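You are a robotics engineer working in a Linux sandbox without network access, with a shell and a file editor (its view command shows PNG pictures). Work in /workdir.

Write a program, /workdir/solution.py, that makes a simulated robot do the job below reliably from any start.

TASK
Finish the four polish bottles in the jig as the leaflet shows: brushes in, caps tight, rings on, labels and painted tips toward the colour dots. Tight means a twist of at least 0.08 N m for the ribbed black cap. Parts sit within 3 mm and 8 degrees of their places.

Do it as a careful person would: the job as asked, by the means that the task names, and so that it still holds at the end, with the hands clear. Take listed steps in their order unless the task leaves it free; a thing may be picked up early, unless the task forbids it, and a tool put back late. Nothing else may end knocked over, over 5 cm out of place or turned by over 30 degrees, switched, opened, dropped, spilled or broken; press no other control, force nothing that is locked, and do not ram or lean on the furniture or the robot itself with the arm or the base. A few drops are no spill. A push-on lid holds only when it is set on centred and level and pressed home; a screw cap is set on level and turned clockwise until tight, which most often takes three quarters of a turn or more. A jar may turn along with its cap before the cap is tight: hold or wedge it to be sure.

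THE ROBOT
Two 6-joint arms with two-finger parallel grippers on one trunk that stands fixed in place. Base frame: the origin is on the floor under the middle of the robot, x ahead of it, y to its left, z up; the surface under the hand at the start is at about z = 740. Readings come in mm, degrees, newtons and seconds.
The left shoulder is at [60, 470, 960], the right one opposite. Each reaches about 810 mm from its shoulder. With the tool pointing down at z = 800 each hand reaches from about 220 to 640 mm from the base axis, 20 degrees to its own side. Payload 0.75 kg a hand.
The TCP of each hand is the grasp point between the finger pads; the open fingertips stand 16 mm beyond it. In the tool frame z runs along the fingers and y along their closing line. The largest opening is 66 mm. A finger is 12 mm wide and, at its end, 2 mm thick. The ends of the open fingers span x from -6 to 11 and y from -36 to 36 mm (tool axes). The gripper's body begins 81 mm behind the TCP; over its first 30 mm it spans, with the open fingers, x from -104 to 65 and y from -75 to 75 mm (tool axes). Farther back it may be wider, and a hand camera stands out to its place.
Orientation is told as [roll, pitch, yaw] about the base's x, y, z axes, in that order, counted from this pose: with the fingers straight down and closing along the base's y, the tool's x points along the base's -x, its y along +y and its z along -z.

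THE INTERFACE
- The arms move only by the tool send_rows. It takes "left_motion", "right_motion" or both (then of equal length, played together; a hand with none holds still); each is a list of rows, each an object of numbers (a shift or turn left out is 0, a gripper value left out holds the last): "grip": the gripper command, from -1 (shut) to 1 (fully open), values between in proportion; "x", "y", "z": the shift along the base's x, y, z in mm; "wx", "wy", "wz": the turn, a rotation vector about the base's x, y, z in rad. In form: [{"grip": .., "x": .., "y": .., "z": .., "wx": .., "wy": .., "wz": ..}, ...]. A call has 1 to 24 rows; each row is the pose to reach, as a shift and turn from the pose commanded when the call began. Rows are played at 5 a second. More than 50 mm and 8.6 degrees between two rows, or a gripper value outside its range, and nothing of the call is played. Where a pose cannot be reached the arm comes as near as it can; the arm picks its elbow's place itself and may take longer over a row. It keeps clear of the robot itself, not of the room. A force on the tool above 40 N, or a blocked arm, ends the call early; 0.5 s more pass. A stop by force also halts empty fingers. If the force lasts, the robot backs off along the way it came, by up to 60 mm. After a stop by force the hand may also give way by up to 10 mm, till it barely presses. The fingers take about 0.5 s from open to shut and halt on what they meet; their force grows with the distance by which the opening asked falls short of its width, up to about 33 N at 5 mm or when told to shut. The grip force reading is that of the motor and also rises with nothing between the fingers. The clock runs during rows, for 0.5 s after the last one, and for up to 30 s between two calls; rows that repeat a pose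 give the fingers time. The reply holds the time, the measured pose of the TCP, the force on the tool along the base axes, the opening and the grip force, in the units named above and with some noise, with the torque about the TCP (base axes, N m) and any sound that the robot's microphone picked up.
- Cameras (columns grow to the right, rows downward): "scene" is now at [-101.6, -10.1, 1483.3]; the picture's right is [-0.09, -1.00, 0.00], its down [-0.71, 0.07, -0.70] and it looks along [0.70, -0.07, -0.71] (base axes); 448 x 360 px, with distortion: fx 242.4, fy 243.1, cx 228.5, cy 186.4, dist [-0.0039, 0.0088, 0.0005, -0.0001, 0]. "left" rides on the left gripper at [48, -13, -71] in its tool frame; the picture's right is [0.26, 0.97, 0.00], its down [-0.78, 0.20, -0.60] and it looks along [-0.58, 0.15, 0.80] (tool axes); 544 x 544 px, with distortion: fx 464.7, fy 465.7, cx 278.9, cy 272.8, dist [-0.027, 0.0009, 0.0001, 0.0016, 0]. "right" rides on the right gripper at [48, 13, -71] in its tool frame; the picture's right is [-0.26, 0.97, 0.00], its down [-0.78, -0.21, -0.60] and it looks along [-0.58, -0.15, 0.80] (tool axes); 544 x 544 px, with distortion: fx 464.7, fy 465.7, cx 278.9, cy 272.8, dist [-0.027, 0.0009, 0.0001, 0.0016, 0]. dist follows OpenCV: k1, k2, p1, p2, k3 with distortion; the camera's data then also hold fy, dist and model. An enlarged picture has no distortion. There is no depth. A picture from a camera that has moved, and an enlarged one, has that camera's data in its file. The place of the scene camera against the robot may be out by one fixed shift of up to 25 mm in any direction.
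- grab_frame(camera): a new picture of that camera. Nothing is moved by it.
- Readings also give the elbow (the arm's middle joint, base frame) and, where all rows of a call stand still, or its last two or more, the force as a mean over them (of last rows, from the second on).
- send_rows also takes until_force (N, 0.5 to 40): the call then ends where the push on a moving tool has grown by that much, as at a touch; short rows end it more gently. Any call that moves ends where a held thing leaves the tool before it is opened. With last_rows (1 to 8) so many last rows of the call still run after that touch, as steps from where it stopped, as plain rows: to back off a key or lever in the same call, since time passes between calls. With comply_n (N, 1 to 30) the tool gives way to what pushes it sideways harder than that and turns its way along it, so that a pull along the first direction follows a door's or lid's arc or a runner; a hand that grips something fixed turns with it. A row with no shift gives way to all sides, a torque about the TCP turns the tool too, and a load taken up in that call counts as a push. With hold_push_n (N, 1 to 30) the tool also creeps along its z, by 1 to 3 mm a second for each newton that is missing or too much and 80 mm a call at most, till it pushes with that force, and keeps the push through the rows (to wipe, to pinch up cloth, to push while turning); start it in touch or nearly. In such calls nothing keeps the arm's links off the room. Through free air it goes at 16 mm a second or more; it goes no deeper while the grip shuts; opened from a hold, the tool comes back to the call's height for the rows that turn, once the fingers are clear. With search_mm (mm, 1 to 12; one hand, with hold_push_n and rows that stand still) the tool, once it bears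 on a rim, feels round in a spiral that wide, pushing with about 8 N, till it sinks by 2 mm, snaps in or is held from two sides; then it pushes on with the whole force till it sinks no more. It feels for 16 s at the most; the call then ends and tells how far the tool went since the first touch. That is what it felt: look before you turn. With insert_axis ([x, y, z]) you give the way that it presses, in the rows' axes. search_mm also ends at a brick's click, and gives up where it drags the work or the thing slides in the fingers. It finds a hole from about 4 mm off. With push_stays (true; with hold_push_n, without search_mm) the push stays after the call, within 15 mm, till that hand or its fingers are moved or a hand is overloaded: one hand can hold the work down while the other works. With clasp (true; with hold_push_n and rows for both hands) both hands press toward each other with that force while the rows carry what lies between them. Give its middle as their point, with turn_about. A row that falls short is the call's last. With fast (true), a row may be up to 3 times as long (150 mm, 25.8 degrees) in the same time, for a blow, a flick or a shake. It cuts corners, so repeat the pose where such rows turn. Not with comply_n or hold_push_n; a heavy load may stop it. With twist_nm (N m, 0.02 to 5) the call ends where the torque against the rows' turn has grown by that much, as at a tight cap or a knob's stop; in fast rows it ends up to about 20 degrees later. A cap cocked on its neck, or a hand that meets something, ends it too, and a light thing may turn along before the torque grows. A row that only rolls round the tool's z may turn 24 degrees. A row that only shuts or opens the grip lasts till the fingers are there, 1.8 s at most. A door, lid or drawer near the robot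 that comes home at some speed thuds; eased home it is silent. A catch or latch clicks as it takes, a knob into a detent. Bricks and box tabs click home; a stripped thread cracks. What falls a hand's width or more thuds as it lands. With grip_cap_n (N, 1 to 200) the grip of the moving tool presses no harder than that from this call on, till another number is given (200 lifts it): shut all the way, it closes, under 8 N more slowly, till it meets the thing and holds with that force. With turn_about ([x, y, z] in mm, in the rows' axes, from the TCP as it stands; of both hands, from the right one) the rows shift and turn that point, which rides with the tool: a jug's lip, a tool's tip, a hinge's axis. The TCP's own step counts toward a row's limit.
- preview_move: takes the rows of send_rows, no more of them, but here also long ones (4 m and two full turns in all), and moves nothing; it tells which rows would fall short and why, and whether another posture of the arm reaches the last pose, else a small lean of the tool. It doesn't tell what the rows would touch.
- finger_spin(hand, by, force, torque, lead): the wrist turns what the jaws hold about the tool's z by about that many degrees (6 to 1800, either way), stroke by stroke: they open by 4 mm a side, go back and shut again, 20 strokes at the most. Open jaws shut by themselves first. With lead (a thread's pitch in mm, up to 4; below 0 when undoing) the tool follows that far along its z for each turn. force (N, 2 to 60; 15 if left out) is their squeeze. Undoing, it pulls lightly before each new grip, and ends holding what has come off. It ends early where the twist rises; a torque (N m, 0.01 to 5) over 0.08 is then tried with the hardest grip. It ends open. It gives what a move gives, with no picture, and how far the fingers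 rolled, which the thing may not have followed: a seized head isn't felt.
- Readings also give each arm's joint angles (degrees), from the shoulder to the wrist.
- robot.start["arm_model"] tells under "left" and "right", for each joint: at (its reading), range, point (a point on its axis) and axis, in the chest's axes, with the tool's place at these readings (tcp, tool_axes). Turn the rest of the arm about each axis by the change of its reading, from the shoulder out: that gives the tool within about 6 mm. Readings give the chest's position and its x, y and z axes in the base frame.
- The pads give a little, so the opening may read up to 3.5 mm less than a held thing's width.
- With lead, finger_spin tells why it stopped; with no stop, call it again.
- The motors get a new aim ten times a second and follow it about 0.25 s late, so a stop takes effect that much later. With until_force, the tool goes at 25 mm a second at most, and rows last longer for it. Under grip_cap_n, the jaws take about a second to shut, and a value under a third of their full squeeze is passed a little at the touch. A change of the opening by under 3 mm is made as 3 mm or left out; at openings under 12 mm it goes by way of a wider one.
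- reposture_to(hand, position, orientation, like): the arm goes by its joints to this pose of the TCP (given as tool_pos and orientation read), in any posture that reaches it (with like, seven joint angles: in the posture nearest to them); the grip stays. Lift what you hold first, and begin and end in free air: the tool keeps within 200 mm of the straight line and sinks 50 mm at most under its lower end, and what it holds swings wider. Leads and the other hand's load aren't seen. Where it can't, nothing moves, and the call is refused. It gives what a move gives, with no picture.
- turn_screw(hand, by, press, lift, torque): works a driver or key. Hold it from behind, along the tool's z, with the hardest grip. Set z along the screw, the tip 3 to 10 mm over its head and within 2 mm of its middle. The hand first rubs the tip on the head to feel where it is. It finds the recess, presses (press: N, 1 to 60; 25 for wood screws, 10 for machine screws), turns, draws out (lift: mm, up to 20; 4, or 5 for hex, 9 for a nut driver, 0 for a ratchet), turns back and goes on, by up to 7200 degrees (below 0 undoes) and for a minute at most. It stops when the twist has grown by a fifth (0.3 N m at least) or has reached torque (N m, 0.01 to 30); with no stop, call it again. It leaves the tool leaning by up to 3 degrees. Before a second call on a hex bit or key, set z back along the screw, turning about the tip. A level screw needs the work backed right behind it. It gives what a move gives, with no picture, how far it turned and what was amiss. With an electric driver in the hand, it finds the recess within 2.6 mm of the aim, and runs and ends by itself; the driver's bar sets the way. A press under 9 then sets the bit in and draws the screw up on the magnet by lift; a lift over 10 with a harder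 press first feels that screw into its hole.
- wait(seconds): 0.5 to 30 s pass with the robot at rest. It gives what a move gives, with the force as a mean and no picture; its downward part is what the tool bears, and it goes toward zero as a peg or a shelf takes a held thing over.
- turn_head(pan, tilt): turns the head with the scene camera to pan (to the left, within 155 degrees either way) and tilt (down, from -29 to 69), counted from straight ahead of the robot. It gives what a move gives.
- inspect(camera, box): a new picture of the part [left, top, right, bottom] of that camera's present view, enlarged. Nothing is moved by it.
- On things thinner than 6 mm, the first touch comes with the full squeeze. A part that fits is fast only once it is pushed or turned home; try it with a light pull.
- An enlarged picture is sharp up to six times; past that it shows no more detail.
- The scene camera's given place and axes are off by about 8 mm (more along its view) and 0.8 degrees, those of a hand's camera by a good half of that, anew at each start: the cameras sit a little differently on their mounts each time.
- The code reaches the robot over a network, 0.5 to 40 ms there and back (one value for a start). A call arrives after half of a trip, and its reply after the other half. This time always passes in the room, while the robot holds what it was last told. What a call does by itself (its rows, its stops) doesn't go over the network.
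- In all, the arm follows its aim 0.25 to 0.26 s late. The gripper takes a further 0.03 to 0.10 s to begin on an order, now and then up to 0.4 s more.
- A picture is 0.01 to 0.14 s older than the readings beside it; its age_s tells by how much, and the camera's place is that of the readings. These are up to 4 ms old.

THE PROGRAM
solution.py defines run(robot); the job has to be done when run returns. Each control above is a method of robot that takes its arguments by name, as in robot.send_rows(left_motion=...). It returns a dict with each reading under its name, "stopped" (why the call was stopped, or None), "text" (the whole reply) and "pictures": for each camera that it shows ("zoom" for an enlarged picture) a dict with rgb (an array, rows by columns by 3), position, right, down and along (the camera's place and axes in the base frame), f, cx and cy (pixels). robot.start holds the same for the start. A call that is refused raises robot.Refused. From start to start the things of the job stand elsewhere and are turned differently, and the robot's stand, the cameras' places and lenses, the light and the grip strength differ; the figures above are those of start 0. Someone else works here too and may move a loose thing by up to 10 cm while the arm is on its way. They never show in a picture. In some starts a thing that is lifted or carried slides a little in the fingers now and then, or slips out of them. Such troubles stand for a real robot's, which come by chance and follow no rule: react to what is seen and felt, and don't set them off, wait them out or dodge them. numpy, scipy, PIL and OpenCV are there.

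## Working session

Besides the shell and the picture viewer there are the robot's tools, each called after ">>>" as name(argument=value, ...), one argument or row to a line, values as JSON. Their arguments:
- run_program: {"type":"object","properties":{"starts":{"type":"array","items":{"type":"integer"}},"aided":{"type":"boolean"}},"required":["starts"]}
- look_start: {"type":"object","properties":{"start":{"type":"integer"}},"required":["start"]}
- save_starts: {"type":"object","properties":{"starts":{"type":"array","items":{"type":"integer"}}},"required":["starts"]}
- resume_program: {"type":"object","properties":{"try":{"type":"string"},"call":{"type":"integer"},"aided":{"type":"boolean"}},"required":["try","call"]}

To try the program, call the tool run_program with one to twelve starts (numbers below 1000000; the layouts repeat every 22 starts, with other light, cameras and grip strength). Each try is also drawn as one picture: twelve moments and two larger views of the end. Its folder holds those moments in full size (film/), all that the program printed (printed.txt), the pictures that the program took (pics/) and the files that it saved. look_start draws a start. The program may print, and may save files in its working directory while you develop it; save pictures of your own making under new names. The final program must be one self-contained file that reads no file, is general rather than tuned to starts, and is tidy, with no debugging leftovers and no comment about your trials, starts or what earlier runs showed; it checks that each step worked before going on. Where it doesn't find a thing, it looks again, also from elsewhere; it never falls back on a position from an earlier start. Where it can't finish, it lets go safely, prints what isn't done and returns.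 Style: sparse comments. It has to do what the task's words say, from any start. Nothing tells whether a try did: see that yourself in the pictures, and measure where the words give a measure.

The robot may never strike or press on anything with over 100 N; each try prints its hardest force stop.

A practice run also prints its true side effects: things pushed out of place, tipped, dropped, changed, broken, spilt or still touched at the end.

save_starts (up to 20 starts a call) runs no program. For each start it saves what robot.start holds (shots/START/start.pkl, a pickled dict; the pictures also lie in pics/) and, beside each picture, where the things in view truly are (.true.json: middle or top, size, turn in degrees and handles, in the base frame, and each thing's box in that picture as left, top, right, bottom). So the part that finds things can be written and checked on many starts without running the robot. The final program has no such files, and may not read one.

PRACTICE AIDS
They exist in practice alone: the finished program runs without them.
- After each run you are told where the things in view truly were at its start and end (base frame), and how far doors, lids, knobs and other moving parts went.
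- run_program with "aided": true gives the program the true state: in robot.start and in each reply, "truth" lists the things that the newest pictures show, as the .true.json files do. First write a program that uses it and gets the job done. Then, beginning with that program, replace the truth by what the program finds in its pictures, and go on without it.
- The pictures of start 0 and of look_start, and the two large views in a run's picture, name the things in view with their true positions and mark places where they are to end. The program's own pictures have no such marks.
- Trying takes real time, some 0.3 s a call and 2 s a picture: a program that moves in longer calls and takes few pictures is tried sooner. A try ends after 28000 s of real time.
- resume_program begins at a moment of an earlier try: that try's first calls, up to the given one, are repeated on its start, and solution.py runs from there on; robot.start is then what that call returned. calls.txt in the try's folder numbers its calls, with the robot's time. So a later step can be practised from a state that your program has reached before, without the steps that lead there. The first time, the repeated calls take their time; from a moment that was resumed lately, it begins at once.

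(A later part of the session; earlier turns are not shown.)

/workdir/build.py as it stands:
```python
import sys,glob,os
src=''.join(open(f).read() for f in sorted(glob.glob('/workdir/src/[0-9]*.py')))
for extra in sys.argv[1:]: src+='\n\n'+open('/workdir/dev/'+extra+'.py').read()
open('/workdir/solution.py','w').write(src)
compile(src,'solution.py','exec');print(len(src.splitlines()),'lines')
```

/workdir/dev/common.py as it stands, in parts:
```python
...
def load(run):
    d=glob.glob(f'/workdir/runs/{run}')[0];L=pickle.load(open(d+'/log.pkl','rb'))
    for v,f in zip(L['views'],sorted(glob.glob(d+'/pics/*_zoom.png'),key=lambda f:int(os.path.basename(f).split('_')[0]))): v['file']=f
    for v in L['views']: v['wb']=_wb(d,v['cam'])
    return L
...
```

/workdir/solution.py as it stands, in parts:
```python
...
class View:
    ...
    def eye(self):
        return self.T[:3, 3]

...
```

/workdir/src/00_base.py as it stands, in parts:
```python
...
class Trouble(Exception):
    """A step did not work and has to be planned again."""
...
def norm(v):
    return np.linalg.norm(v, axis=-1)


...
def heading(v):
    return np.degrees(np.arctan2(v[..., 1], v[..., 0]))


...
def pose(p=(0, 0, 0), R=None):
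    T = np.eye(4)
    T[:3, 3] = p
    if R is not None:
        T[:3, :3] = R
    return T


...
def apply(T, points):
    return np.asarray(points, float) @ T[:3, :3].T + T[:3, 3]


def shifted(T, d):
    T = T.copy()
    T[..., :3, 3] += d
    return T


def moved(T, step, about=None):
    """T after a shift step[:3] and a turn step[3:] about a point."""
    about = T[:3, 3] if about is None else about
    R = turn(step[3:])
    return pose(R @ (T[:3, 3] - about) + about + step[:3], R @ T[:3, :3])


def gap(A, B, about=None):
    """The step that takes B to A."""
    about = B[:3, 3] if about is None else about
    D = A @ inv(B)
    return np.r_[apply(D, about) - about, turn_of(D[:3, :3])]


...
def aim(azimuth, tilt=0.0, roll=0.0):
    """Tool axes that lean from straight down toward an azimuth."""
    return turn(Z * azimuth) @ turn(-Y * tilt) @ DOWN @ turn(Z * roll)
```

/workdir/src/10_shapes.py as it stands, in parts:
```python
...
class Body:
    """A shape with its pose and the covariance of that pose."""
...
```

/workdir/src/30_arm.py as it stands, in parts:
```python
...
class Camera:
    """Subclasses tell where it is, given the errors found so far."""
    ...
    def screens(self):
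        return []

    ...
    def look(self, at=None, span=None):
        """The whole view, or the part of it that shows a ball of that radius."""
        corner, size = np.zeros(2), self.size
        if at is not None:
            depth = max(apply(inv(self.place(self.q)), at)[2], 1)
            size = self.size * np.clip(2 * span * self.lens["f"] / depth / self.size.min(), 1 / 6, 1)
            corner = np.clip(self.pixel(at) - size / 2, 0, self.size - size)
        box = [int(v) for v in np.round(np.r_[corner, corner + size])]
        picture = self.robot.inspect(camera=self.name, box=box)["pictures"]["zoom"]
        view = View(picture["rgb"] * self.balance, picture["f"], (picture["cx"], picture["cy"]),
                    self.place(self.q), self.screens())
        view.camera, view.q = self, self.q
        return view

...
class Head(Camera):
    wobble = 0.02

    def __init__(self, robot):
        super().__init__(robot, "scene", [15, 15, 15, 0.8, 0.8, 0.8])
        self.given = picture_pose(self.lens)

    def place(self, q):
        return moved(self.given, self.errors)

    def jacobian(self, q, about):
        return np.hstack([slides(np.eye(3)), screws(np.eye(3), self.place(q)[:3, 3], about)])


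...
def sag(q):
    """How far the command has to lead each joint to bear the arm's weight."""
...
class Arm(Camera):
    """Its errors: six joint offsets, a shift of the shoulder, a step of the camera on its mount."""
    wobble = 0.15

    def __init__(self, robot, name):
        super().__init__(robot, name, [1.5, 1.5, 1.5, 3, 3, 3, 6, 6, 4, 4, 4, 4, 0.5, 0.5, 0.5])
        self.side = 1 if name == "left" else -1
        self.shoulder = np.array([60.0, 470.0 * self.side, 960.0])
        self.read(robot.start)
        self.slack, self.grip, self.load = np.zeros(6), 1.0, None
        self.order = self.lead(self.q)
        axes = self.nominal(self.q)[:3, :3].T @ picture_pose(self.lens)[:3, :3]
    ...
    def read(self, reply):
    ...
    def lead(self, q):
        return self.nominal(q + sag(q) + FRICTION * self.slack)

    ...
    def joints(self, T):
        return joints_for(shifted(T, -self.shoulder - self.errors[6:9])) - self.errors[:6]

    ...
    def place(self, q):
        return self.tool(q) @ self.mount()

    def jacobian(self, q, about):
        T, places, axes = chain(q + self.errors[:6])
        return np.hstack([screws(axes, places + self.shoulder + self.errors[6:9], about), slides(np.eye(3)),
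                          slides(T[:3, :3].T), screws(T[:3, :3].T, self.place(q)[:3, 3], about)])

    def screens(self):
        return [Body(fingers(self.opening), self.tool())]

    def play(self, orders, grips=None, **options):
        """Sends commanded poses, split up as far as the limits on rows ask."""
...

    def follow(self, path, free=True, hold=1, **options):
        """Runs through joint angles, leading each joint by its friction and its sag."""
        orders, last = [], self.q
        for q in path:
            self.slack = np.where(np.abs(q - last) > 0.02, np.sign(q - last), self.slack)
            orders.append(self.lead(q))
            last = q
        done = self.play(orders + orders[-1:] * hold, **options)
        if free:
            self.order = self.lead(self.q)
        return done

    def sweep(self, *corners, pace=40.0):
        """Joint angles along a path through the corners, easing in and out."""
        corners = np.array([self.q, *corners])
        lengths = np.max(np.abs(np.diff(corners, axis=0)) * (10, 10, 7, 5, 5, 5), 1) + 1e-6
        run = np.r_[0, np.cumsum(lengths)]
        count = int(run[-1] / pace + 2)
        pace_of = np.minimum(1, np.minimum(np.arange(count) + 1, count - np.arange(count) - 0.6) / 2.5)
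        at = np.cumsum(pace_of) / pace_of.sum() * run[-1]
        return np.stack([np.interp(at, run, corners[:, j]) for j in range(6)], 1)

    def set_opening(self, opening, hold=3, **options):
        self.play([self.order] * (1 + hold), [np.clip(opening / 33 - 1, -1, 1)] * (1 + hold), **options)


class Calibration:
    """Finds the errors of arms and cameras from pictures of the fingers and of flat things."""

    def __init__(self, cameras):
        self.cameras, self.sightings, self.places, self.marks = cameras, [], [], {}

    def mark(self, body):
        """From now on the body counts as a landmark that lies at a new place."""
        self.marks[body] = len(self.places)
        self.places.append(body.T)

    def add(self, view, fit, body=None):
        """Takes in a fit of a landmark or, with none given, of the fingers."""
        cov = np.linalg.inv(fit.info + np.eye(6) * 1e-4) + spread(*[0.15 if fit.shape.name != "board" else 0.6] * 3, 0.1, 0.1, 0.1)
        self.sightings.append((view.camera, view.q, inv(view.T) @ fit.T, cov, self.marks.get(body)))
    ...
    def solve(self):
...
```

```bash
cd /workdir; cat src/40_space.py src/50_job.py; cat dev/log.py dev/collect.py dev/common.py dev/b3.py
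```

```text
# ---------------------------------------------------------------- free space

FIXTURES = [Body(Shape("fixture", [Solid(block(*spans))]), np.eye(4)) for spans in (
    ((-200, 190), (-700, 700), (700, 838)),
    ((752, 900), (-700, 700), (700, 1150)),
    ((200, 760), (-700, -455), (700, 830)))]


def distances(points, bodies, far=30.0):
    """How far each point is from the table and the bodies, counted up to a limit."""
    cloud = points.reshape(-1, 3)
    d = np.minimum(cloud[:, 2] - TABLE, far)
    x, y, z = np.ascontiguousarray(cloud.T)
    for body in bodies:
        for solid in body.shape.solids:
            corners = apply(body.T, solid.points)
            low, high = corners.min(0) - far, corners.max(0) + far
            near = np.flatnonzero((z < high[2]) & (x > low[0]) & (x < high[0]) & (y > low[1]) & (y < high[1]))
            if len(near):
                d[near] = np.minimum(d[near], solid.distance(apply(inv(body.T), cloud[near])))
    return d.reshape(points.shape[:-1])


def carried(poses, points):
    return points @ np.swapaxes(poses[..., :3, :3], -1, -2) + poses[..., None, :3, 3]


def room(poses, points, bodies, far=30.0):
    """For each tool pose, the least distance of the points that ride on it."""
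    return np.concatenate([distances(carried(poses[i:i + 200], points), bodies, far).min(-1)
                           for i in range(0, len(poses), 200)] + [[]])


def poses_from(places, axes):
    T = np.zeros(np.broadcast_shapes(places.shape[:-1], axes.shape[:-2]) + (4, 4))
    T[..., :3, :3], T[..., :3, 3], T[..., 3, 3] = axes, places, 1
    return T


def raised(arm, q, height):
    """Joint angles with the tool that much higher, drawn in as far as the reach asks."""
    T = arm.tool(q)
    inward = -unit((T[:3, 3] - HAND * T[:3, 2] - arm.shoulder) * (1, 1, 0))
    for pull in (0, 4, 10, 20, 40):
        up = arm.joints(shifted(T, Z * height + inward * pull))
        if within_limits(up):
            return up
    return q - np.degrees(height / 550) * np.eye(6)[1]


def route(arm, goal, points, bodies, margin=22.0):
    """Corners of a low but clear path to the joint angles."""
    ends = room(np.array([arm.tool(), arm.tool(goal)]), points, bodies)
    heights = sorted(itertools.product((0, 25, 55, 90, 140), repeat=2), key=lambda h: max(h) + sum(h))
    best = (-np.inf, None)
    for first, second in heights:
        corners = np.array([arm.q, raised(arm, arm.q, first), raised(arm, goal, second), goal])
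        legs = [np.linspace(a, b, int(np.abs(b - a).max() / 2) + 2) for a, b in zip(corners, corners[1:])]
        poses = np.array([arm.tool(q) for q in np.vstack(legs)])
        run = np.r_[0, np.cumsum(norm(np.diff(poses[:, :3, 3], axis=0)))]
        wanted = np.minimum(np.minimum(ends[0] - 2 + 0.2 * run, ends[1] - 2 + 0.2 * (run[-1] - run)), margin)
        upright = np.r_[np.ones(len(legs[0])), np.zeros(len(legs[1])), np.ones(len(legs[2]))] > 0
        wanted[upright] = min(ends.min() - 2, 6)
        spare = np.min(room(poses, points, bodies) - wanted)
        if spare >= 0:
            return corners[1:]
        best = max(best, (spare, corners[1:]), key=lambda option: option[0])
    if best[0] < -12:
        raise Trouble("no clear path")
    return best[1]


POSTURES = np.array([aim(azimuth, tilt, roll) for tilt in (0, 12, 24, 36, 48, 58)
                     for azimuth in range(0, 360, 20 if tilt else 360) for roll in range(-180, 180, 20)])


def viewpoints(arm, at, distance):
    """Joint angles, tool poses and camera places from which a point shows between the fingers."""
    mount = arm.mount()
    sight = mount[:3, :3] @ unit(np.array([0, -0.12, 1]))
    eyes = at - distance * POSTURES @ sight
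    poses = poses_from(eyes - POSTURES @ mount[:3, 3], POSTURES)
    q = arm.joints(poses)
    keep = within_limits(q) & (np.abs(q[:, 3]) < 70) & (eyes[:, 2] > at[2] + 0.35 * distance)
    return q[keep], poses[keep], eyes[keep]


# -------------------------------------------------------- looking and moving

class Bench:
    """The robot, what it knows of the things on the table, and how it gets about."""

    def __init__(self, robot):
        self.robot = robot
        self.head = Head(robot)
        self.arms = self.left, self.right = Arm(robot, "left"), Arm(robot, "right")
        self.calibration = Calibration([self.head, *self.arms])
        self.jig = None
        self.unknown = [Body(Shape("unknown", [Solid(block((200, 760), (-500, 500), (700, 812)))]), np.eye(4))]
        self.things = []
        self.random = np.random.default_rng(0)

    def obstacles(self, *but):
        return FIXTURES + self.unknown + [body for body in self.things if body not in but]

    def hand_points(self, arm):
        return np.vstack([finger_points(arm.opening), HAND_BODY])

    def go(self, arm, q, hold=1):
        other = self.right if arm is self.left else self.left
        if other.tool()[1, 3] * other.side < 330:
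            self.park(other)
        arm.follow(arm.sweep(*route(arm, q, self.hand_points(arm), self.obstacles())), hold=hold)

    def park(self, arm):
        q = arm.joints(pose((330, 440 * arm.side, 930), aim(-20 * arm.side)))
        arm.follow(arm.sweep(*route(arm, q, self.hand_points(arm), self.obstacles())), hold=0)

    def find_jig(self):
        for at in ((520, 40, JIG_TOP), (380, 0, JIG_TOP), (520, 200, JIG_TOP), (520, -150, JIG_TOP)):
            T = spot_jig(self.head.look(np.array(at), 200))
            if T is not None:
                self.calibration.new_place(T)
                self.jig = Body(JIG, T)
                if self.sight_jig(self.head.look(self.jig.at, 140)):
                    return
        raise Trouble("the jig is not in sight")

    def sight_jig(self, view):
        """Adds a picture of the jig to the calibration."""
        cov = view.camera.doubt(view.q, self.jig.at) + spread(6, 6, 2, 0.1, 0.1, 2)
        others = [body for body in self.things if body is not self.jig]
        fit = Fit(view, JIG, self.jig.T, cov, others, 3, spot_jig(view, self.jig.T, cov))
        if fit.score < 0.6 or fit.count < 70:
            return False
        self.calibration.add(view, fit)
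        self.jig.T = self.calibration.jig()
        return True

    def calibrate(self, arm, count):
        """Looks at the jig, each time from where the arm's pose is least certain."""
        for _ in range(2 * count):
            options = []
            for along, distance in ((-50, 170), (50, 170), (0, 240)):
                at = apply(self.jig.T, (along, 0, 0))
                q, poses, eyes = viewpoints(arm, at, distance)
                axis = np.abs(self.jig.T[:3, 0] @ poses[:, :3, 1].T)
                keep = np.flatnonzero((axis < 0.75) & (eyes[:, 2] > at[2] + 0.55 * distance))
                keep = self.random.permutation(keep)[:60]
                keep = keep[room(poses[keep], self.hand_points(arm), self.obstacles()) > 25]
                options += [(np.linalg.slogdet(arm.doubt(q[i], at))[1] - norm(q[i] - arm.q) / 150, q[i]) for i in keep]
            if not options:
                break
            self.go(arm, max(options, key=lambda option: option[0])[1], hold=2)
            count -= self.sight_jig(arm.look())
            if count == 0:
                return
        raise Trouble(f"the {arm.name} hand gets no good view of the jig")
import pickle, time, traceback
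np.set_printoptions(precision=2, suppress=True, linewidth=200)
LOG = dict(views=[], truth={}, n=0, moves=[], t=0)
_out = open('log.txt', 'w')
def say(*a):
    print(f"[{LOG['n']} {LOG['t']:.0f}s]", *a, file=_out); _out.flush()
class Proxy:
    def __init__(s, robot):
        s.robot = robot; s.start = robot.start; s.Refused = robot.Refused; s.note(robot.start)
    def note(s, r):
        LOG['t'] = r.get('t', LOG['t'])
        for t in r.get('truth', []):
            key = t['name']
            L = LOG['truth'].setdefault(key, [])
            if 'cap' in key and 'jig' not in key or key == 'bottle brush':
                L[:] = [u for u in L if norm(np.array(u['centre']) - t['centre']) > 6] + [t]
            else: L[:] = [t]
        if 'truth' in r: LOG['last'] = r['truth']
    def __getattr__(s, name):
        def call(**k):
            r = getattr(s.robot, name)(**k); LOG['n'] += 1; s.note(r)
            if r.get('stopped'): say('stopped:', r['stopped'])
            return r
        return call
_look = Camera.look
def look(self, *a, **k):
    v = _look(self, *a, **k); v.n = LOG['n']
    LOG['views'].append(dict(n=v.n, cam=self.name, q=self.q, f=v.f, c=v.centre, T=v.T, opening=getattr(self, 'opening', None),
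                             tool=self.tool() if self.name != 'scene' else None, tag=LOG.get('tag'), args=a))
    return v
Camera.look = look
_Fit = Fit.__init__
def _fit(self, view, shape, guess, *a, **k):
    _Fit(self, view, shape, guess, *a, **k)
    if shape.name == 'jig': say('fit jig', view.camera.name, f'{self.score:.2f}', self.count, gap(self.T, guess))
Fit.__init__ = _fit
def run(robot):
    t0=time.time()
    B = Bench(Proxy(robot))
    try:
        for arm in B.arms[::-1]: B.park(arm)
        LOG['tag']='jig'; B.find_jig()
        LOG['tag']='scene'
        for y in (310,-250): B.head.look(np.array([570.,y,760]),150)
        for arm in B.arms:
            B.go(arm,arm.joints(pose((300,300*arm.side,900),aim(-150*arm.side*0+ -60*arm.side,0,0))))
            LOG['tag']='fingers'
            for w in (66,44,27,18,8):
                arm.set_opening(w,4); arm.look()
            arm.set_opening(66)
            LOG['tag']='jig'; B.calibrate(arm,10)
        for arm in B.arms:
            say(arm.name,arm.errors,np.sqrt(np.diag(arm.cov)))
            def watch(at,dist,toward,span):
                q,poses,eyes=viewpoints(arm,at,dist)
                for i in np.argsort(angle(at-eyes,toward)+.03*norm(q-arm.q)):
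                    if room(poses[i:i+1],B.hand_points(arm),B.obstacles())[0]>10:
                        B.go(arm,q[i],2); e=gap(arm.tool(),poses[i]); say('arrive',e, arm.q-q[i]); return arm.look(*((at,span) if span else ()))
            LOG['tag']='survey'
            for x in (480,640):
                at=np.array([x,310. if arm.side>0 else -260,755]); watch(at,270,unit(at-arm.shoulder)*[1,1,0]*.3-Z,None)
            parts=[t for k,L in LOG['truth'].items() for t in L if ('square' in k or 'ring' in k or 'ribbed' in k or k=='bottle brush') and t['centre'][1]*arm.side>0]
            for k,t in enumerate(parts):
                at=np.array(t['centre'])+B.random.normal(0,4,3)
                LOG['tag']=('part',t); rad=unit((at-arm.shoulder)*[1,1,0])
                watch(at,170,turn(Z*B.random.uniform(-70,70))@rad*B.random.uniform(.2,1.1)-Z,45)
    except Exception: traceback.print_exc()
    for v in LOG['views']:
        cam={'scene':B.head,'left':B.left,'right':B.right}[v['cam']]
        v['T']=cam.place(v['q']); v['tool']=cam.tool(v['q']) if v['cam']!='scene' else None
    LOG['jig']=B.jig.T; LOG['errors']=[c.errors for c in (B.head,B.left,B.right)]
    pickle.dump(LOG,open('log.pkl','wb'))
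    print('jig',B.calibration.places,'calls',LOG['n'],'sim',LOG['t'],'real',time.time()-t0,'cpu',time.process_time())
import sys,glob,pickle,json,os,time
sys.path.insert(0,'/workdir/dev')
def source(upto=89):
    return ''.join(open(f).read() for f in sorted(glob.glob('/workdir/src/[0-9]*.py')) if int(os.path.basename(f)[:2])<=upto)
for _f in sorted(glob.glob('/workdir/src/[0-9]*.py')):
    if int(os.path.basename(_f)[:2])<=89: exec(compile(open(_f).read(),_f,'exec'))
np.set_printoptions(precision=2,suppress=True,linewidth=200)
def canvas(v,sc=1): return cv2.resize(np.uint8(np.clip(v.image,0,255)),None,fx=sc,fy=sc,interpolation=cv2.INTER_CUBIC)
def dots_on(im,uv,col=(255,0,0),sc=1,r=1.0):
    for p in uv:
        if np.all(np.abs(p)<5000): cv2.circle(im,(int(((p[0]+.5)*sc-.5)*16),int(((p[1]+.5)*sc-.5)*16)),int(16*r),col,-1,cv2.LINE_AA,4)
    return im
def fit_on(im,v,f,sc=1,k=0):
    if f.count:
        m=f.source==k;uv=v.project(f.points[m]);g=f.good[m];dots_on(im,uv[g>.6],(0,255,0),sc);dots_on(im,uv[(g<=.6)&(g>.3)],(255,255,0),sc);dots_on(im,uv[g<=.3],(255,0,0),sc)
    return im
def text_on(im,t,y=14): cv2.putText(im,t,(3,y),0,.45,(0,0,0),3);cv2.putText(im,t,(3,y),0,.45,(255,255,0),1);return im
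def show(ims,nc=2,out='/workdir/m1.png',sc=1):
    h=max(i.shape[0] for i in ims);w=max(i.shape[1] for i in ims)
    W=np.zeros((h*((len(ims)+nc-1)//nc),w*nc,3),np.uint8)
    for k,i in enumerate(ims): W[(k//nc)*h:(k//nc)*h+i.shape[0],(k%nc)*w:(k%nc)*w+i.shape[1]]=i
    if sc!=1: W=cv2.resize(W,None,fx=sc,fy=sc,interpolation=cv2.INTER_AREA)
    cv2.imwrite(out,W[...,::-1])
def load(run):
    d=glob.glob(f'/workdir/runs/{run}')[0];L=pickle.load(open(d+'/log.pkl','rb'))
    for v,f in zip(L['views'],sorted(glob.glob(d+'/pics/*_zoom.png'),key=lambda f:int(os.path.basename(f).split('_')[0]))): v['file']=f
    for v in L['views']: v['wb']=_wb(d,v['cam'])
    return L
import functools
@functools.cache
def _wb(d,cam): return white_balance(cv2.imread(f'{d}/pics/000_{cam}.png')[...,::-1])
def view_of(v):
    w=View(cv2.imread(v['file'])[...,::-1]*v['wb'],v['f'],v['c'],v['T'],[Body(fingers(v['opening']),v['tool'])] if v['cam']!='scene' else [],4 if v['cam']=='scene' else 1.5);w.meta=v;return w
exec(open('/workdir/dev/common.py').read())
def kind_of(n): return 'ring' if 'ring' in n else 'bottle' if 'square' in n else 'cap' if 'ribbed' in n else None
rng=np.random.default_rng(0);bad=[];stats={}
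for run in sys.argv[1:] or ['010_start4','010_start13','010_start20','010_start6','009_start3','009_start15']:
    L=load(run);off=L['jig'][:3,3]-np.array(L['truth']['capping jig'][0]['centre'])-[0,0,13]
    sc=[view_of(v) for v in L['views'] if v['tag']=='scene'];sup=[]
    for w,sh in zip(sc,(BOTTLE_BOARD,BRUSH_BOARD)):
        f=spot_board(w,sh,[]);w.T=shifted(w.T,off+[576,310 if sh is BOTTLE_BOARD else -245,748]-f.T[:3,3]);sup.append(Body(sh,flat(*(off+[576,310 if sh is BOTTLE_BOARD else -245,748]),0)))
    jobs=[(view_of(v),v['tag'][1],'hand') for v in L['views'] if v['tag'][0]=='part']
    jobs+=[(sc[int(t['centre'][1]<0)],t,'scene') for k,l in L['truth'].items() for t in l if kind_of(k)]
    for w,t,cam in jobs:
        kind=kind_of(t['name'])
        if not kind: continue
        c=next((c for c in COLOURS if c in t['name']),None);sh={'ring':lambda:ring(c),'bottle':lambda:bottle(c),'cap':lambda:CAP}[kind]()
        at=np.array(t['centre'])+off+rng.normal(0,3,3)
        if not w.shows(w.project(at),15): continue
        t0=time.time();f=detect([w]+([sc[int(t['centre'][1]<0)]] if cam=='hand' else []),sh,at,12 if kind=='cap' else 22,sup[1:],sup);dt=time.time()-t0
        if f is None: print('none',t['name'],cam);bad.append((w,None,at,t));continue
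        p=apply(f.T,(0,-11,0)) if kind=='ring' else f.T[:3,3];e=p-off-t['centre'];tilt=angle(f.T[:3,2],Z)
        et=abs(tilt-t['tilt']) if kind!='cap' else min(abs(tilt-t['tilt']),abs(180-tilt-t['tilt']))
        ey=wrap(heading(f.T[:3,0])-t['yaw'],90 if kind=='bottle' else 360) if t['tilt']==0 and kind!='cap' else 0
        stats.setdefault((kind,cam),[]).append([*np.abs(e),et,abs(ey),f.score,dt])
        if norm(e)>(5 if cam=='hand' else 8) or et>6 or abs(ey)>5 or f.score<.62: print('  BAD',len(bad),t['name'],cam,e,'tilt %.0f/%d yaw %.1f score %.2f'%(tilt,t['tilt'],ey,f.score));bad.append((w,f,at,t))
for k,v in stats.items(): print(k,len(v),'med',np.median(v,0),'p90',np.percentile(v,90,axis=0)[:5],'minscore %.2f'%np.array(v)[:,5].min())
ims=[]
for i,(w,f,at,t) in enumerate(bad[:20]):
    s=4/w.scale(at);im=canvas(w,s)
    if f: fit_on(im,w,f,s)
    c=(w.project(at)*s).astype(int);im=np.pad(im,((150,150),(150,150),(0,0)))[c[1]:c[1]+300,c[0]:c[0]+300].copy();ims.append(text_on(im,str(i)))
if ims: show(ims,5)
```

```bash
cd /workdir; cat layouts.txt | cut -c1-260 | head -70; ls runs; ls shots/0 shots/0/pics
```

```text
-- 0
   bottle board [576.0, 310.0, 744.0] [150.0, 270.0, 8.0] -90.0 0 
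   bottle brush [675.0, -209.0, 778.0] [12.0, 12.0, 52.0] -90.0 0 
   brush board [576.0, -245.0, 765.0] [140.0, 270.0, 50.0] -90.0 0 
   capping jig [527.0, 71.0, 752.0] [300.0, 66.0, 25.0] -37.0 0 
   orange swatch ring [538.0, 293.0, 753.0] [28.0, 50.0, 11.0] -14.0 0 
   pink swatch ring [542.0, 348.0, 753.0] [28.0, 50.0, 11.0] -90.0 0 
   purple swatch ring [476.0, 348.0, 753.0] [28.0, 50.0, 11.0] -90.0 0 
   ribbed black cap [396.0, -312.0, 750.0] [20.0, 20.0, 36.0] -11.0 90 
   ribbed black cap [432.0, -275.0, 755.0] [20.0, 20.0, 36.0] 119.0 72 
   ribbed black cap [446.0, -241.0, 758.0] [20.0, 20.0, 36.0] -25.0 90 
   ribbed black cap [530.0, -243.0, 758.0] [20.0, 20.0, 36.0] 138.0 90 
   square orange bottle [623.0, 296.0, 772.0] [28.0, 28.0, 48.0] 150.0 0 
   square pink bottle [625.0, 238.0, 772.0] [28.0, 28.0, 48.0] 152.0 0 
   square purple bottle [702.0, 277.0, 772.0] [28.0, 28.0, 48.0] 101.0 0 
   square teal bottle [477.0, 272.0, 772.0] [28.0, 28.0, 48.0] -90.0 0 
   teal swatch ring [713.0, 373.0, 753.0] [28.0, 50.0, 11.0] -60.0 20 
-- 1
   bottle brush [543.0, -209.0, 778.0] [12.0, 12.0, 52.0] -90.0 0 
   bottle brush [609.0, -209.0, 778.0] [12.0, 12.0, 52.0] -90.0 0 
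   bottle brush [675.0, -209.0, 778.0] [12.0, 12.0, 52.0] -90.0 0 
   capping jig [538.0, 131.0, 752.0] [300.0, 66.0, 25.0] 13.0 0 
   orange swatch ring [608.0, 348.0, 753.0] [28.0, 50.0, 11.0] -90.0 0 
   pink swatch ring [542.0, 348.0, 753.0] [28.0, 50.0, 11.0] -90.0 0 
   purple swatch ring [476.0, 348.0, 753.0] [28.0, 50.0, 11.0] -90.0 0 
   ribbed black cap [427.0, -161.0, 750.0] [20.0, 20.0, 36.0] 153.0 90 
   ribbed black cap [459.0, -339.0, 750.0] [20.0, 20.0, 36.0] -56.0 90 
   ribbed black cap [496.0, -156.0, 754.0] [20.0, 20.0, 36.0] 46.0 77 
   ribbed black cap [498.0, -295.0, 758.0] [20.0, 20.0, 36.0] 150.0 90 
   square orange bottle [543.0, 272.0, 772.0] [28.0, 28.0, 48.0] -90.0 0 
   square pink bottle [609.0, 272.0, 772.0] [28.0, 28.0, 48.0] -90.0 0 
   square purple bottle [669.0, 243.0, 772.0] [28.0, 28.0, 48.0] -24.0 0 
   square teal bottle [477.0, 272.0, 772.0] [28.0, 28.0, 48.0] -90.0 0 
   teal swatch ring [686.0, 369.0, 753.0] [28.0, 50.0, 11.0] 0.0 0 
-- 2
   bottle brush [538.0, -197.0, 778.0] [12.0, 12.0, 52.0] -90.0 0 
   bottle brush [604.0, -196.0, 778.0] [12.0, 12.0, 52.0] -90.0 0 
   bottle brush [670.0, -196.0, 778.0] [12.0, 12.0, 52.0] -90.0 0 
   capping jig [552.0, -5.0, 752.0] [300.0, 66.0, 25.0] 156.0 0 
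   orange swatch ring [538.0, 385.0, 754.0] [28.0, 50.0, 11.0] -14.0 21 
   pink swatch ring [673.0, 313.0, 753.0] [28.0, 50.0, 11.0] 88.0 0 
   purple swatch ring [620.0, 365.0, 753.0] [28.0, 50.0, 11.0] -82.0 0 
   ribbed black cap [416.0, -369.0, 750.0] [20.0, 20.0, 36.0] -111.0 90 
   ribbed black cap [491.0, -252.0, 758.0] [20.0, 20.0, 36.0] 108.0 90 
   ribbed black cap [493.0, -395.0, 750.0] [20.0, 20.0, 36.0] -85.0 90 
   ribbed black cap [539.0, -269.0, 766.0] [20.0, 20.0, 36.0] -90.0 0 
   square orange bottle [552.0, 241.0, 772.0] [28.0, 28.0, 48.0] 4.0 0 
   square pink bottle [614.0, 304.0, 772.0] [28.0, 28.0, 48.0] -18.0 0 
   square purple bottle [557.0, 323.0, 772.0] [28.0, 28.0, 48.0] -68.0 0 
   square teal bottle [477.0, 272.0, 772.0] [28.0, 28.0, 48.0] -90.0 0 
   teal swatch ring [708.0, 381.0, 754.0] [28.0, 50.0, 11.0] -9.0 21 
-- 3
   bottle brush [477.0, -209.0, 778.0] [12.0, 12.0, 52.0] -90.0 0 
   bottle brush [543.0, -209.0, 778.0] [12.0, 12.0, 52.0] -90.0 0 
   bottle brush [609.0, -209.0, 778.0] [12.0, 12.0, 52.0] -90.0 0 
   bottle brush [675.0, -209.0, 778.0] [12.0, 12.0, 52.0] -90.0 0 
   capping jig [566.0, 30.0, 752.0] [300.0, 66.0, 25.0] -90.0 0 
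   orange swatch ring [575.0, 400.0, 747.0] [28.0, 50.0, 11.0] -176.0 24 
   pink swatch ring [551.0, 301.0, 753.0] [28.0, 50.0, 11.0] -105.0 0 
   purple swatch ring [477.0, 364.0, 753.0] [28.0, 50.0, 11.0] -95.0 0 
   ribbed black cap [398.0, -200.0, 750.0] [20.0, 20.0, 36.0] -2.0 90 
   ribbed black cap [483.0, -264.0, 758.0] [20.0, 20.0, 36.0] 65.0 90 
   ribbed black cap [544.0, -291.0, 758.0] [20.0, 20.0, 36.0] -129.0 90 
   square orange bottle [648.0, 203.0, 754.0] [28.0, 28.0, 48.0] -142.0 90 
   square pink bottle [526.0, 223.0, 769.0] [28.0, 28.0, 48.0] -46.0 25 
   square purple bottle [630.0, 297.0, 772.0] [28.0, 28.0, 48.0] -136.0 0 
   square teal bottle [476.0, 293.0, 772.0] [28.0, 28.0, 48.0] 149.0 0 
   teal swatch ring [674.0, 348.0, 753.0] [28.0, 50.0, 11.0] -90.0 0 
-- 4
   bottle brush [543.0, -209.0, 778.0] [12.0, 12.0, 52.0] -90.0 0 
002_start1
004_start0
005_start0
005_start1
005_start2
005_start3
006_start0
007_start12
007_start14
007_start19
007_start3
008_start0
009_start15
009_start3
010_start13
010_start20
010_start4
010_start6
shots/0:
pics
start.pkl

shots/0/pics:
000_left.json
000_left.png
000_left.true.json
000_right.json
000_right.png
000_right.true.json
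000_scene.json
000_scene.png
000_scene.true.json
```

View /workdir/start0/pics/000_scene.png

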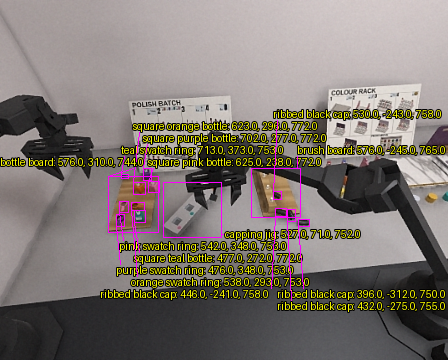

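```bash
cd /workdir; python3 - <<'E'
import re,ast
cur=None;D={}
for l in open('layouts.txt'):
    if l.startswith('--'): cur=int(l[2:]);D[cur]=[];continue
    m=re.match(r'\s*(.*?) (\[.*?\]) (\[.*?\]) (\S+) (\S+)',l);D[cur].append((m[1],ast.literal_eval(m[2]),float(m[4]),int(m[5])))
for s,L in D.items():
    j=[x for x in L if x[0]=='capping jig']
    print(s,'jig',*( [int(j[0][1][0]),int(j[0][1][1]),int(j[0][2])] if j else []),'| B',' '.join(f"({c[0]:.0f},{c[1]:.0f},{c[2]:.0f},y{y:.0f},t{t})" for n,c,y,t in L if 'square' in n and t>0),'| R',' '.join(f"({c[0]:.0f},{c[1]:.0f},{c[2]:.0f},y{y:.0f},t{t})" for n,c,y,t in L if 'ring' in n and (t>0 or c[2]!=753)),'| Bmax',max((round(((c[0]-60)**2+(c[1]-470)**2)**.5) for n,c,y,t in L if 'square' in n),default=0),'| C',' '.join(f"({c[0]:.0f},{c[1]:.0f},{c[2]:.0f},t{t})" for n,c,y,t in L if 'ribbed' in n and (t!=90 or c[0]>600)))
E
```

```text
0 jig 527 71 -37 | B  | R (713,373,753,y-60,t20) | Bmax 670 | C (432,-275,755,t72)
1 jig 538 131 13 | B  | R  | Bmax 650 | C (496,-156,754,t77)
2 jig 552 -5 156 | B  | R (538,385,754,y-14,t21) (708,381,754,y-9,t21) | Bmax 578 | C (539,-269,766,t0)
3 jig 566 30 -90 | B (648,203,754,y-142,t90) (526,223,769,y-46,t25) | R (575,400,747,y-176,t24) | Bmax 646 | C 
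4 jig 544 -64 -171 | B (624,220,768,y142,t19) (577,419,754,y-106,t90) | R  | Bmax 617 | C (555,-324,755,t110) (675,-281,766,t0)
5 jig 530 61 42 | B (514,422,754,y-81,t90) | R (556,223,749,y-62,t24) (641,403,747,y-176,t23) | Bmax 523 | C (675,-281,766,t0)
6 jig 566 -39 -6 | B (466,195,754,y-99,t90) | R (635,395,749,y108,t25) | Bmax 667 | C (531,-170,757,t117)
7 jig 548 -37 168 | B  | R (579,393,748,y134,t25) (628,226,751,y89,t30) (494,390,747,y-137,t25) | Bmax 595 | C 
8 jig 553 94 -6 | B (713,203,754,y27,t90) | R  | Bmax 705 | C 
9 jig 555 -5 -131 | B (644,192,754,y175,t90) | R (528,392,751,y-94,t26) | Bmax 647 | C (609,-281,766,t0)
10 jig 537 -16 148 | B (454,199,754,y-127,t90) | R (534,235,754,y143,t25) (515,402,747,y-175,t23) (716,375,751,y164,t35) | Bmax 679 | C (539,-278,766,t0) (605,-277,766,t0)
11 jig 553 70 142 | B (607,206,754,y29,t90) (524,195,754,y41,t90) | R (691,396,748,y-135,t29) | Bmax 646 | C 
12 jig 552 1 83 | B (619,423,754,y-116,t90) (599,192,754,y112,t90) | R  | Bmax 650 | C (432,-308,755,t71) (477,-281,766,t0)
13 jig 524 127 -9 | B (499,219,768,y140,t18) (584,202,754,y125,t90) (682,202,754,y-84,t90) | R (569,396,750,y-89,t20) (717,377,751,y170,t29) | Bmax 677 | C (675,-281,766,t0)
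14 jig 528 -9 99 | B (706,198,754,y117,t90) (582,197,754,y-173,t90) | R  | Bmax 701 | C (473,-330,754,t76) (609,-281,766,t0) (675,-281,766,t0)
15 jig 532 67 42 | B (649,202,754,y-71,t90) | R (667,397,748,y177,t28) | Bmax 668 | C (434,-180,756,t112)
16 jig 547 -53 -168 | B  | R (723,341,748,y55,t28) | Bmax 646 | C (675,-281,766,t0)
17 jig 567 20 147 | B (561,199,754,y-174,t90) | R (590,391,751,y-93,t28) (707,363,756,y-80,t28) | Bmax 641 | C (609,-281,766,t0)
18 jig 593 189 2 | B (630,441,768,y135,t17) | R (551,429,750,y93,t22) | Bmax 700 | C (518,-121,757,t120)
19 jig 541 1 71 | B (598,199,754,y97,t90) (626,445,754,y-11,t90) | R  | Bmax 646 | C 
20 jig 544 99 -39 | B (731,253,765,y91,t49) | R  | Bmax 705 | C 
21 jig 578 59 82 | B  | R  | Bmax 611 | C 
```

```bash
cd /workdir; python3 - <<'E'
import re
s=open('src/30_arm.py').read()
s=s.replace('''                    self.place(self.q), self.screens())
        view.camera''','''                    self.place(self.q), self.screens(), self.play_mm)
        view.camera''')
s=s.replace("    wobble = 0.02\n","    wobble, play_mm = 0.02, 4.0\n").replace("    wobble = 0.15\n","    wobble, play_mm = 0.15, 1.5\n")
old=s[s.index("    def follow(self"):s.index("    def sweep(self")]
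new='''    def follow(self, path, free=True, hold=1, **options):
        """Runs through joint angles, leading each joint by its friction and its sag."""
        orders, last = [], self.q
        for q in path:
            slack = np.where(np.abs(q - last) > 0.02, np.sign(q - last), self.slack)
            reverses, self.slack = np.any(slack[:3] != self.slack[:3]), slack
            orders += [self.lead(last)] * (reverses and not orders) + [self.lead(q)]
            last = q
        done = self.play(orders + orders[-1:] * hold, **options)
        if free:
            self.order = self.lead(self.q)
        return done

    def steer(self, T, point):
        """Joint angles that bring a point of the tool to its place, sparing the big joints small reversals."""
        q = self.joints(T)
        if not np.all(np.isfinite(q)):
            raise Trouble("out of reach")
        change = q - self.q
        stay = (np.abs(change) < (0.45, 0.5, 0.7, 0, 0, 0)) & (change * self.slack <= 0)
        q, about = np.where(stay, self.q, q), apply(T, point)
        weights = np.array([10, 10, 1, 1.5, 1.5, 1.5])
        for _ in range(2 * stay.any()):
            J = self.jacobian(q, about)[:, :6][:, ~stay] * weights[:, None]
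            q[~stay] += np.linalg.solve(J.T @ J + 0.3 * np.eye(J.shape[1]), J.T @ (gap(T, self.tool(q), about) * weights))
        return q

    def line(self, T, point=(0, 0, 0), pace=8.0, **options):
        """Moves the tool straight to a pose, by that many millimetres a row."""
        goal, start = self.steer(T, point), self.tool()
        step = gap(self.tool(goal), start)
        shares = np.linspace(0, 1, int(max(norm(step[:3]) / pace, norm(step[3:]) / 5)) + 2)[1:]
        path = self.joints(np.array([moved(start, step * share) for share in shares]))
        even = self.q + (goal - self.q) * shares[:, None]
        return self.follow(np.where(np.isfinite(path) & (np.abs(goal - self.q) > 0.5), path, even), **options)

    def miss(self, T, point=(0, 0, 0)):
        return gap(T, self.tool(), apply(self.tool(), point))

    def settle(self, T, point=(0, 0, 0), within=0.3, height=1.5):
        for _ in range(5):
            miss = self.miss(T, point)
            if norm(miss[:2]) < within and abs(miss[2]) < height and norm(miss[3:]) < 1.5:
                break
            if not self.line(T, point):
                raise Trouble("the hand met something")

'''
s=s.replace(old,new)
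open('src/30_arm.py','w').write(s)
E
cat > dev/log.py <<'E'
import pickle, time, traceback, json, sys
np.set_printoptions(precision=2, suppress=True, linewidth=200)
LOG = dict(views=[], truth={}, n=0, t=0)
_out = open('log.txt', 'w')
_t0 = time.time()
def say(*a):
    print(f"[{LOG['n']} {LOG['t']:.0f}s v{len(LOG['views'])}]", *a, file=_out); _out.flush()
class Proxy:
    def __init__(s, robot):
        s.robot = robot; s.start = robot.start; s.Refused = robot.Refused; s.note(robot.start)
    def note(s, r):
        LOG['t'] = r.get('t', LOG['t'])
        if 'truth' in r: LOG['last'] = r['truth']
    def __getattr__(s, name):
        def call(**k):
            r = getattr(s.robot, name)(**k); LOG['n'] += 1; s.note(r)
            if r.get('stopped'): say('stopped:', r['stopped'])
            for l in r.get('text', '').splitlines():
                if 'sound' in l.lower() or 'hear' in l.lower(): say('text:', l[:200])
            return r
        return call
_look = Camera.look
def look(self, *a, **k):
    v = _look(self, *a, **k); v.n = len(LOG['views'])
    d = dict(n=LOG['n'], cam=self.name, q=self.q, f=v.f, c=v.centre, T=v.T, opening=getattr(self, 'opening', None),
             tool=self.tool() if self.name != 'scene' else None, tag=sys._getframe(1).f_code.co_name, truth=LOG.get('last'), balance=self.balance)
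    LOG['views'].append(d)
    return v
Camera.look = look
class _P(pickle.Pickler):
    def persistent_id(s, o):
        if isinstance(o, Proxy): return 'robot'
        if isinstance(o, (type, Shape)):
            for k, v in globals().items():
                if v is o and k[0] != '_' and (isinstance(o, Shape) or o.__module__ == Body.__module__): return k
        if isinstance(o, View): return 'none'
class _U(pickle.Unpickler):
    def persistent_load(s, k): return s.robot if k == 'robot' else None if k == 'none' else globals()[k]
def save(B, name):
    with open(f"state_{LOG['n']}.pkl", 'wb') as f: _P(f).dump(B)
    say('== checkpoint', name, 'real %.0f cpu %.0f' % (time.time() - _t0, time.process_time())); dump()
def dump(): pickle.dump(LOG, open('log.pkl', 'wb'))
def restore(robot):
    """Resumes from the checkpoint named in dev/resume.txt if the robot's clock has run."""
    if robot.start['t'] < 1: return None
    run, n = open('/workdir/dev/resume.txt').read().split()
    u = _U(open(f'/workdir/runs/{run}/state_{n}.pkl', 'rb')); u.robot = robot; B = u.load(); LOG['n'] = int(n)
    for arm in B.arms: arm.read(robot.start)
    return B
E
cat > dev/e1.py <<'E'
def run(robot):
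    robot=Proxy(robot); arms=[Arm(robot,'left'),Arm(robot,'right')]; rng=np.random.default_rng(0)
    for arm in arms: arm.follow(arm.sweep(arm.joints(pose((330,440*arm.side,930),aim(-20*arm.side)))))
    for arm in arms:
        for (x,y,tilt) in ((297,108,0),(297,-36,0),(297,-108,12),(297,0,45),(330,300,0)):
            p=np.array([x,y*arm.side,860.]);az=heading(p-arm.shoulder)
            T=pose(p,aim(az,tilt,rng.uniform(-90,90)*(tilt==0)));pt=(3.4,0,40)
            arm.follow(arm.sweep(arm.joints(shifted(T,Z*25))));say('go',arm.name,x,y,tilt,arm.miss(shifted(T,Z*25),pt))
            arm.line(T,pt);say('  down',arm.miss(T,pt))
            arm.line(T,pt);say('  again',arm.miss(T,pt))
            T=shifted(T,np.r_[rng.normal(0,1.2,2),0]);say('  shift',arm.miss(T,pt))
            for k in range(2): arm.line(T,pt);say('  trim',arm.miss(T,pt))
            for k in range(3): T=shifted(T,-Z*4);arm.line(T,pt,pace=2);say('  step',arm.miss(T,pt))
            arm.line(shifted(T,Z*30))
        arm.follow(arm.sweep(arm.joints(pose((330,440*arm.side,930),aim(-20*arm.side)))))
    print(robot.wait(seconds=0.5)['text'])
E
python3 build.py log e1
```

```text
1230 lines
```

>>> run_program(
  starts=[21],
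)

```text
start 21: the program crashed; ended at 0 s after 0 calls; force stops 0; side effects: none; picture: runs/011_start21/film.png
truly, at the start (base frame, mm): capping jig middle [578.0, 59.0, 752.0], turned 82.0 degrees; square pink bottle middle [574.0, 284.0, 772.0], turned -4.0 degrees; pink swatch ring middle [542.0, 348.0, 753.0], turned -90.0 degrees; square teal bottle middle [477.0, 272.0, 772.0], turned -90.0 degrees; teal swatch ring middle [692.0, 364.0, 753.0], turned 14.0 degrees; square purple bottle middle [633.0, 257.0, 772.0], turned 114.0 degrees; bottle brush middle [609.0, -209.0, 778.0], turned -90.0 degrees; purple swatch ring middle [476.0, 348.0, 753.0], turned -90.0 degrees; square orange bottle middle [525.0, 242.0, 772.0], turned -164.0 degrees; bottle brush middle [675.0, -209.0, 778.0], turned -90.0 degrees; orange swatch ring middle [643.0, 352.0, 753.0], turned -178.0 degrees; ribbed black cap middle [515.0, -338.0, 750.0], turned -46.0 degrees; ribbed black cap middle [419.0, -209.0, 750.0], turned -176.0 degrees; ribbed black cap middle [412.0, -263.0, 750.0], turned -156.0 degrees; ribbed black cap middle [551.0, -157.0, 750.0], turned 80.0 degrees; bottle board middle [576.0, 310.0, 744.0], turned -90.0 degrees
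truly, at the end (base frame, mm): capping jig middle [578.0, 59.0, 752.0], turned 82.0 degrees; square pink bottle middle [574.0, 284.0, 772.0], turned -4.0 degrees; pink swatch ring middle [542.0, 348.0, 753.0], turned -90.0 degrees; square teal bottle middle [477.0, 272.0, 772.0], turned -90.0 degrees; teal swatch ring middle [692.0, 364.0, 753.0], turned 14.0 degrees; square purple bottle middle [633.0, 257.0, 772.0], turned 114.0 degrees; bottle brush middle [609.0, -209.0, 778.0], turned -90.0 degrees; purple swatch ring middle [476.0, 348.0, 753.0], turned -90.0 degrees; square orange bottle middle [525.0, 242.0, 772.0], turned -164.0 degrees; bottle brush middle [675.0, -209.0, 778.0], turned -90.0 degrees; orange swatch ring middle [643.0, 352.0, 753.0], turned -178.0 degrees; ribbed black cap middle [515.0, -338.0, 750.0], turned -46.0 degrees; ribbed black cap middle [419.0, -209.0, 750.0], turned -176.0 degrees; ribbed black cap middle [412.0, -263.0, 750.0], turned -156.0 degrees; ribbed black cap middle [551.0, -157.0, 750.0], turned 80.0 degrees; bottle board middle [576.0, 310.0, 744.0], turned -90.0 degrees
Traceback (most recent call last):
  File "solution.py", line 1217, in run
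    for arm in arms: arm.follow(arm.sweep(arm.joints(pose((330,440*arm.side,930),aim(-20*arm.side)))))
                     ~~~~~~~~~~^^^^^^^^^^^^^^^^^^^^^^^^^^^^^^^^^^^^^^^^^^^^^^^^^^^^^^^^^^^^^^^^^^^^^^^
  File "solution.py", line 900, in follow
    orders += [self.lead(last)] * (reverses and not orders) + [self.lead(q)]
              ~~~~~~~~~~~~~~~~~~^~~~~~~~~~~~~~~~~~~~~~~~~~~
TypeError: can't multiply sequence by non-int of type 'numpy.bool'
```

```bash
cd /workdir; sed -i 's/reverses, self.slack = np.any(slack\[:3\] != self.slack\[:3\]), slack/reverses, self.slack = any(slack[:3] != self.slack[:3]), slack/' src/30_arm.py; python3 build.py log e1
```

```text
1230 lines
```

>>> run_program(
  starts=[21],
  aided=true,
)

```text
start 21: the program ran to its end; ended at 154 s after 95 calls; force stops 0; side effects: none; picture: runs/012_start21/film.png
truly, at the start (base frame, mm): capping jig middle [578.0, 59.0, 752.0], turned 82.0 degrees; square pink bottle middle [574.0, 284.0, 772.0], turned -4.0 degrees; pink swatch ring middle [542.0, 348.0, 753.0], turned -90.0 degrees; square teal bottle middle [477.0, 272.0, 772.0], turned -90.0 degrees; teal swatch ring middle [692.0, 364.0, 753.0], turned 14.0 degrees; square purple bottle middle [633.0, 257.0, 772.0], turned 114.0 degrees; bottle brush middle [609.0, -209.0, 778.0], turned -90.0 degrees; purple swatch ring middle [476.0, 348.0, 753.0], turned -90.0 degrees; square orange bottle middle [525.0, 242.0, 772.0], turned -164.0 degrees; bottle brush middle [675.0, -209.0, 778.0], turned -90.0 degrees; orange swatch ring middle [643.0, 352.0, 753.0], turned -178.0 degrees; ribbed black cap middle [515.0, -338.0, 750.0], turned -46.0 degrees; ribbed black cap middle [419.0, -209.0, 750.0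], turned -176.0 degrees; ribbed black cap middle [412.0, -263.0, 750.0], turned -156.0 degrees; ribbed black cap middle [551.0, -157.0, 750.0], turned 80.0 degrees; bottle board middle [576.0, 310.0, 744.0], turned -90.0 degrees
truly, at the end (base frame, mm): capping jig middle [578.0, 59.0, 752.0], turned 82.0 degrees; square pink bottle middle [574.0, 284.0, 772.0], turned -4.0 degrees; pink swatch ring middle [542.0, 348.0, 753.0], turned -90.0 degrees; square teal bottle middle [477.0, 272.0, 772.0], turned -90.0 degrees; teal swatch ring middle [692.0, 364.0, 753.0], turned 14.0 degrees; square purple bottle middle [633.0, 257.0, 772.0], turned 114.0 degrees; bottle brush middle [609.0, -209.0, 778.0], turned -90.0 degrees; purple swatch ring middle [476.0, 348.0, 753.0], turned -90.0 degrees; square orange bottle middle [525.0, 242.0, 772.0], turned -164.0 degrees; bottle brush middle [675.0, -209.0, 778.0], turned -90.0 degrees; orange swatch ring middle [643.0, 352.0, 753.0], turned -178.0 degrees; ribbed black cap middle [515.0, -338.0, 750.0], turned -46.0 degrees; ribbed black cap middle [419.0, -209.0, 750.0], turned -176.0 degrees; ribbed black cap middle [412.0, -263.0, 750.0], turned -156.0 degrees; ribbed black cap middle [551.0, -157.0, 750.0], turned 80.0 degrees; black powder jar middle [446.0, -490.0, 761.0], turned -90.0 degrees
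t: 153.7
left_tool_pos: [328.6, 442.1, 931.0]
left_orientation: [0.1, -0.1, -19.2]
left_contact_force: [1.0, 0.1, 0.2]
left_mean force: [0.65, -0.03, -0.54]
left_moment: [0.01, -0.01, -0.03]
left_opening: 66.1
left_gripper_force: 0.2
left_joint angles: [6.0, -10.9, 0.0, 127.6, -0.1, 63.2, -13.1]
left_elbow: [61.8, 470.2, 1266.0]
right_tool_pos: [329.5, -439.5, 929.2]
right_orientation: [0.1, 0.0, 20.4]
right_contact_force: [5.3, 2.4, -0.9]
right_mean force: [5.74, 1.99, -0.89]
right_moment: [0.0, -0.09, -0.11]
right_opening: 66.1
right_gripper_force: 0.0
right_joint angles: [6.4, -10.4, 0.0, 127.5, 0.1, 62.9, -14.1]
right_elbow: [64.1, -469.8, 1265.9]
chest position: [-0.0, 0.0, 960.0]
chest axes: [[1.0, 0.0, 0.0], [0.0, 1.0, 0.0], [0.0, 0.0, 1.0]]
head pan, tilt: [5.9, 48.5]
```

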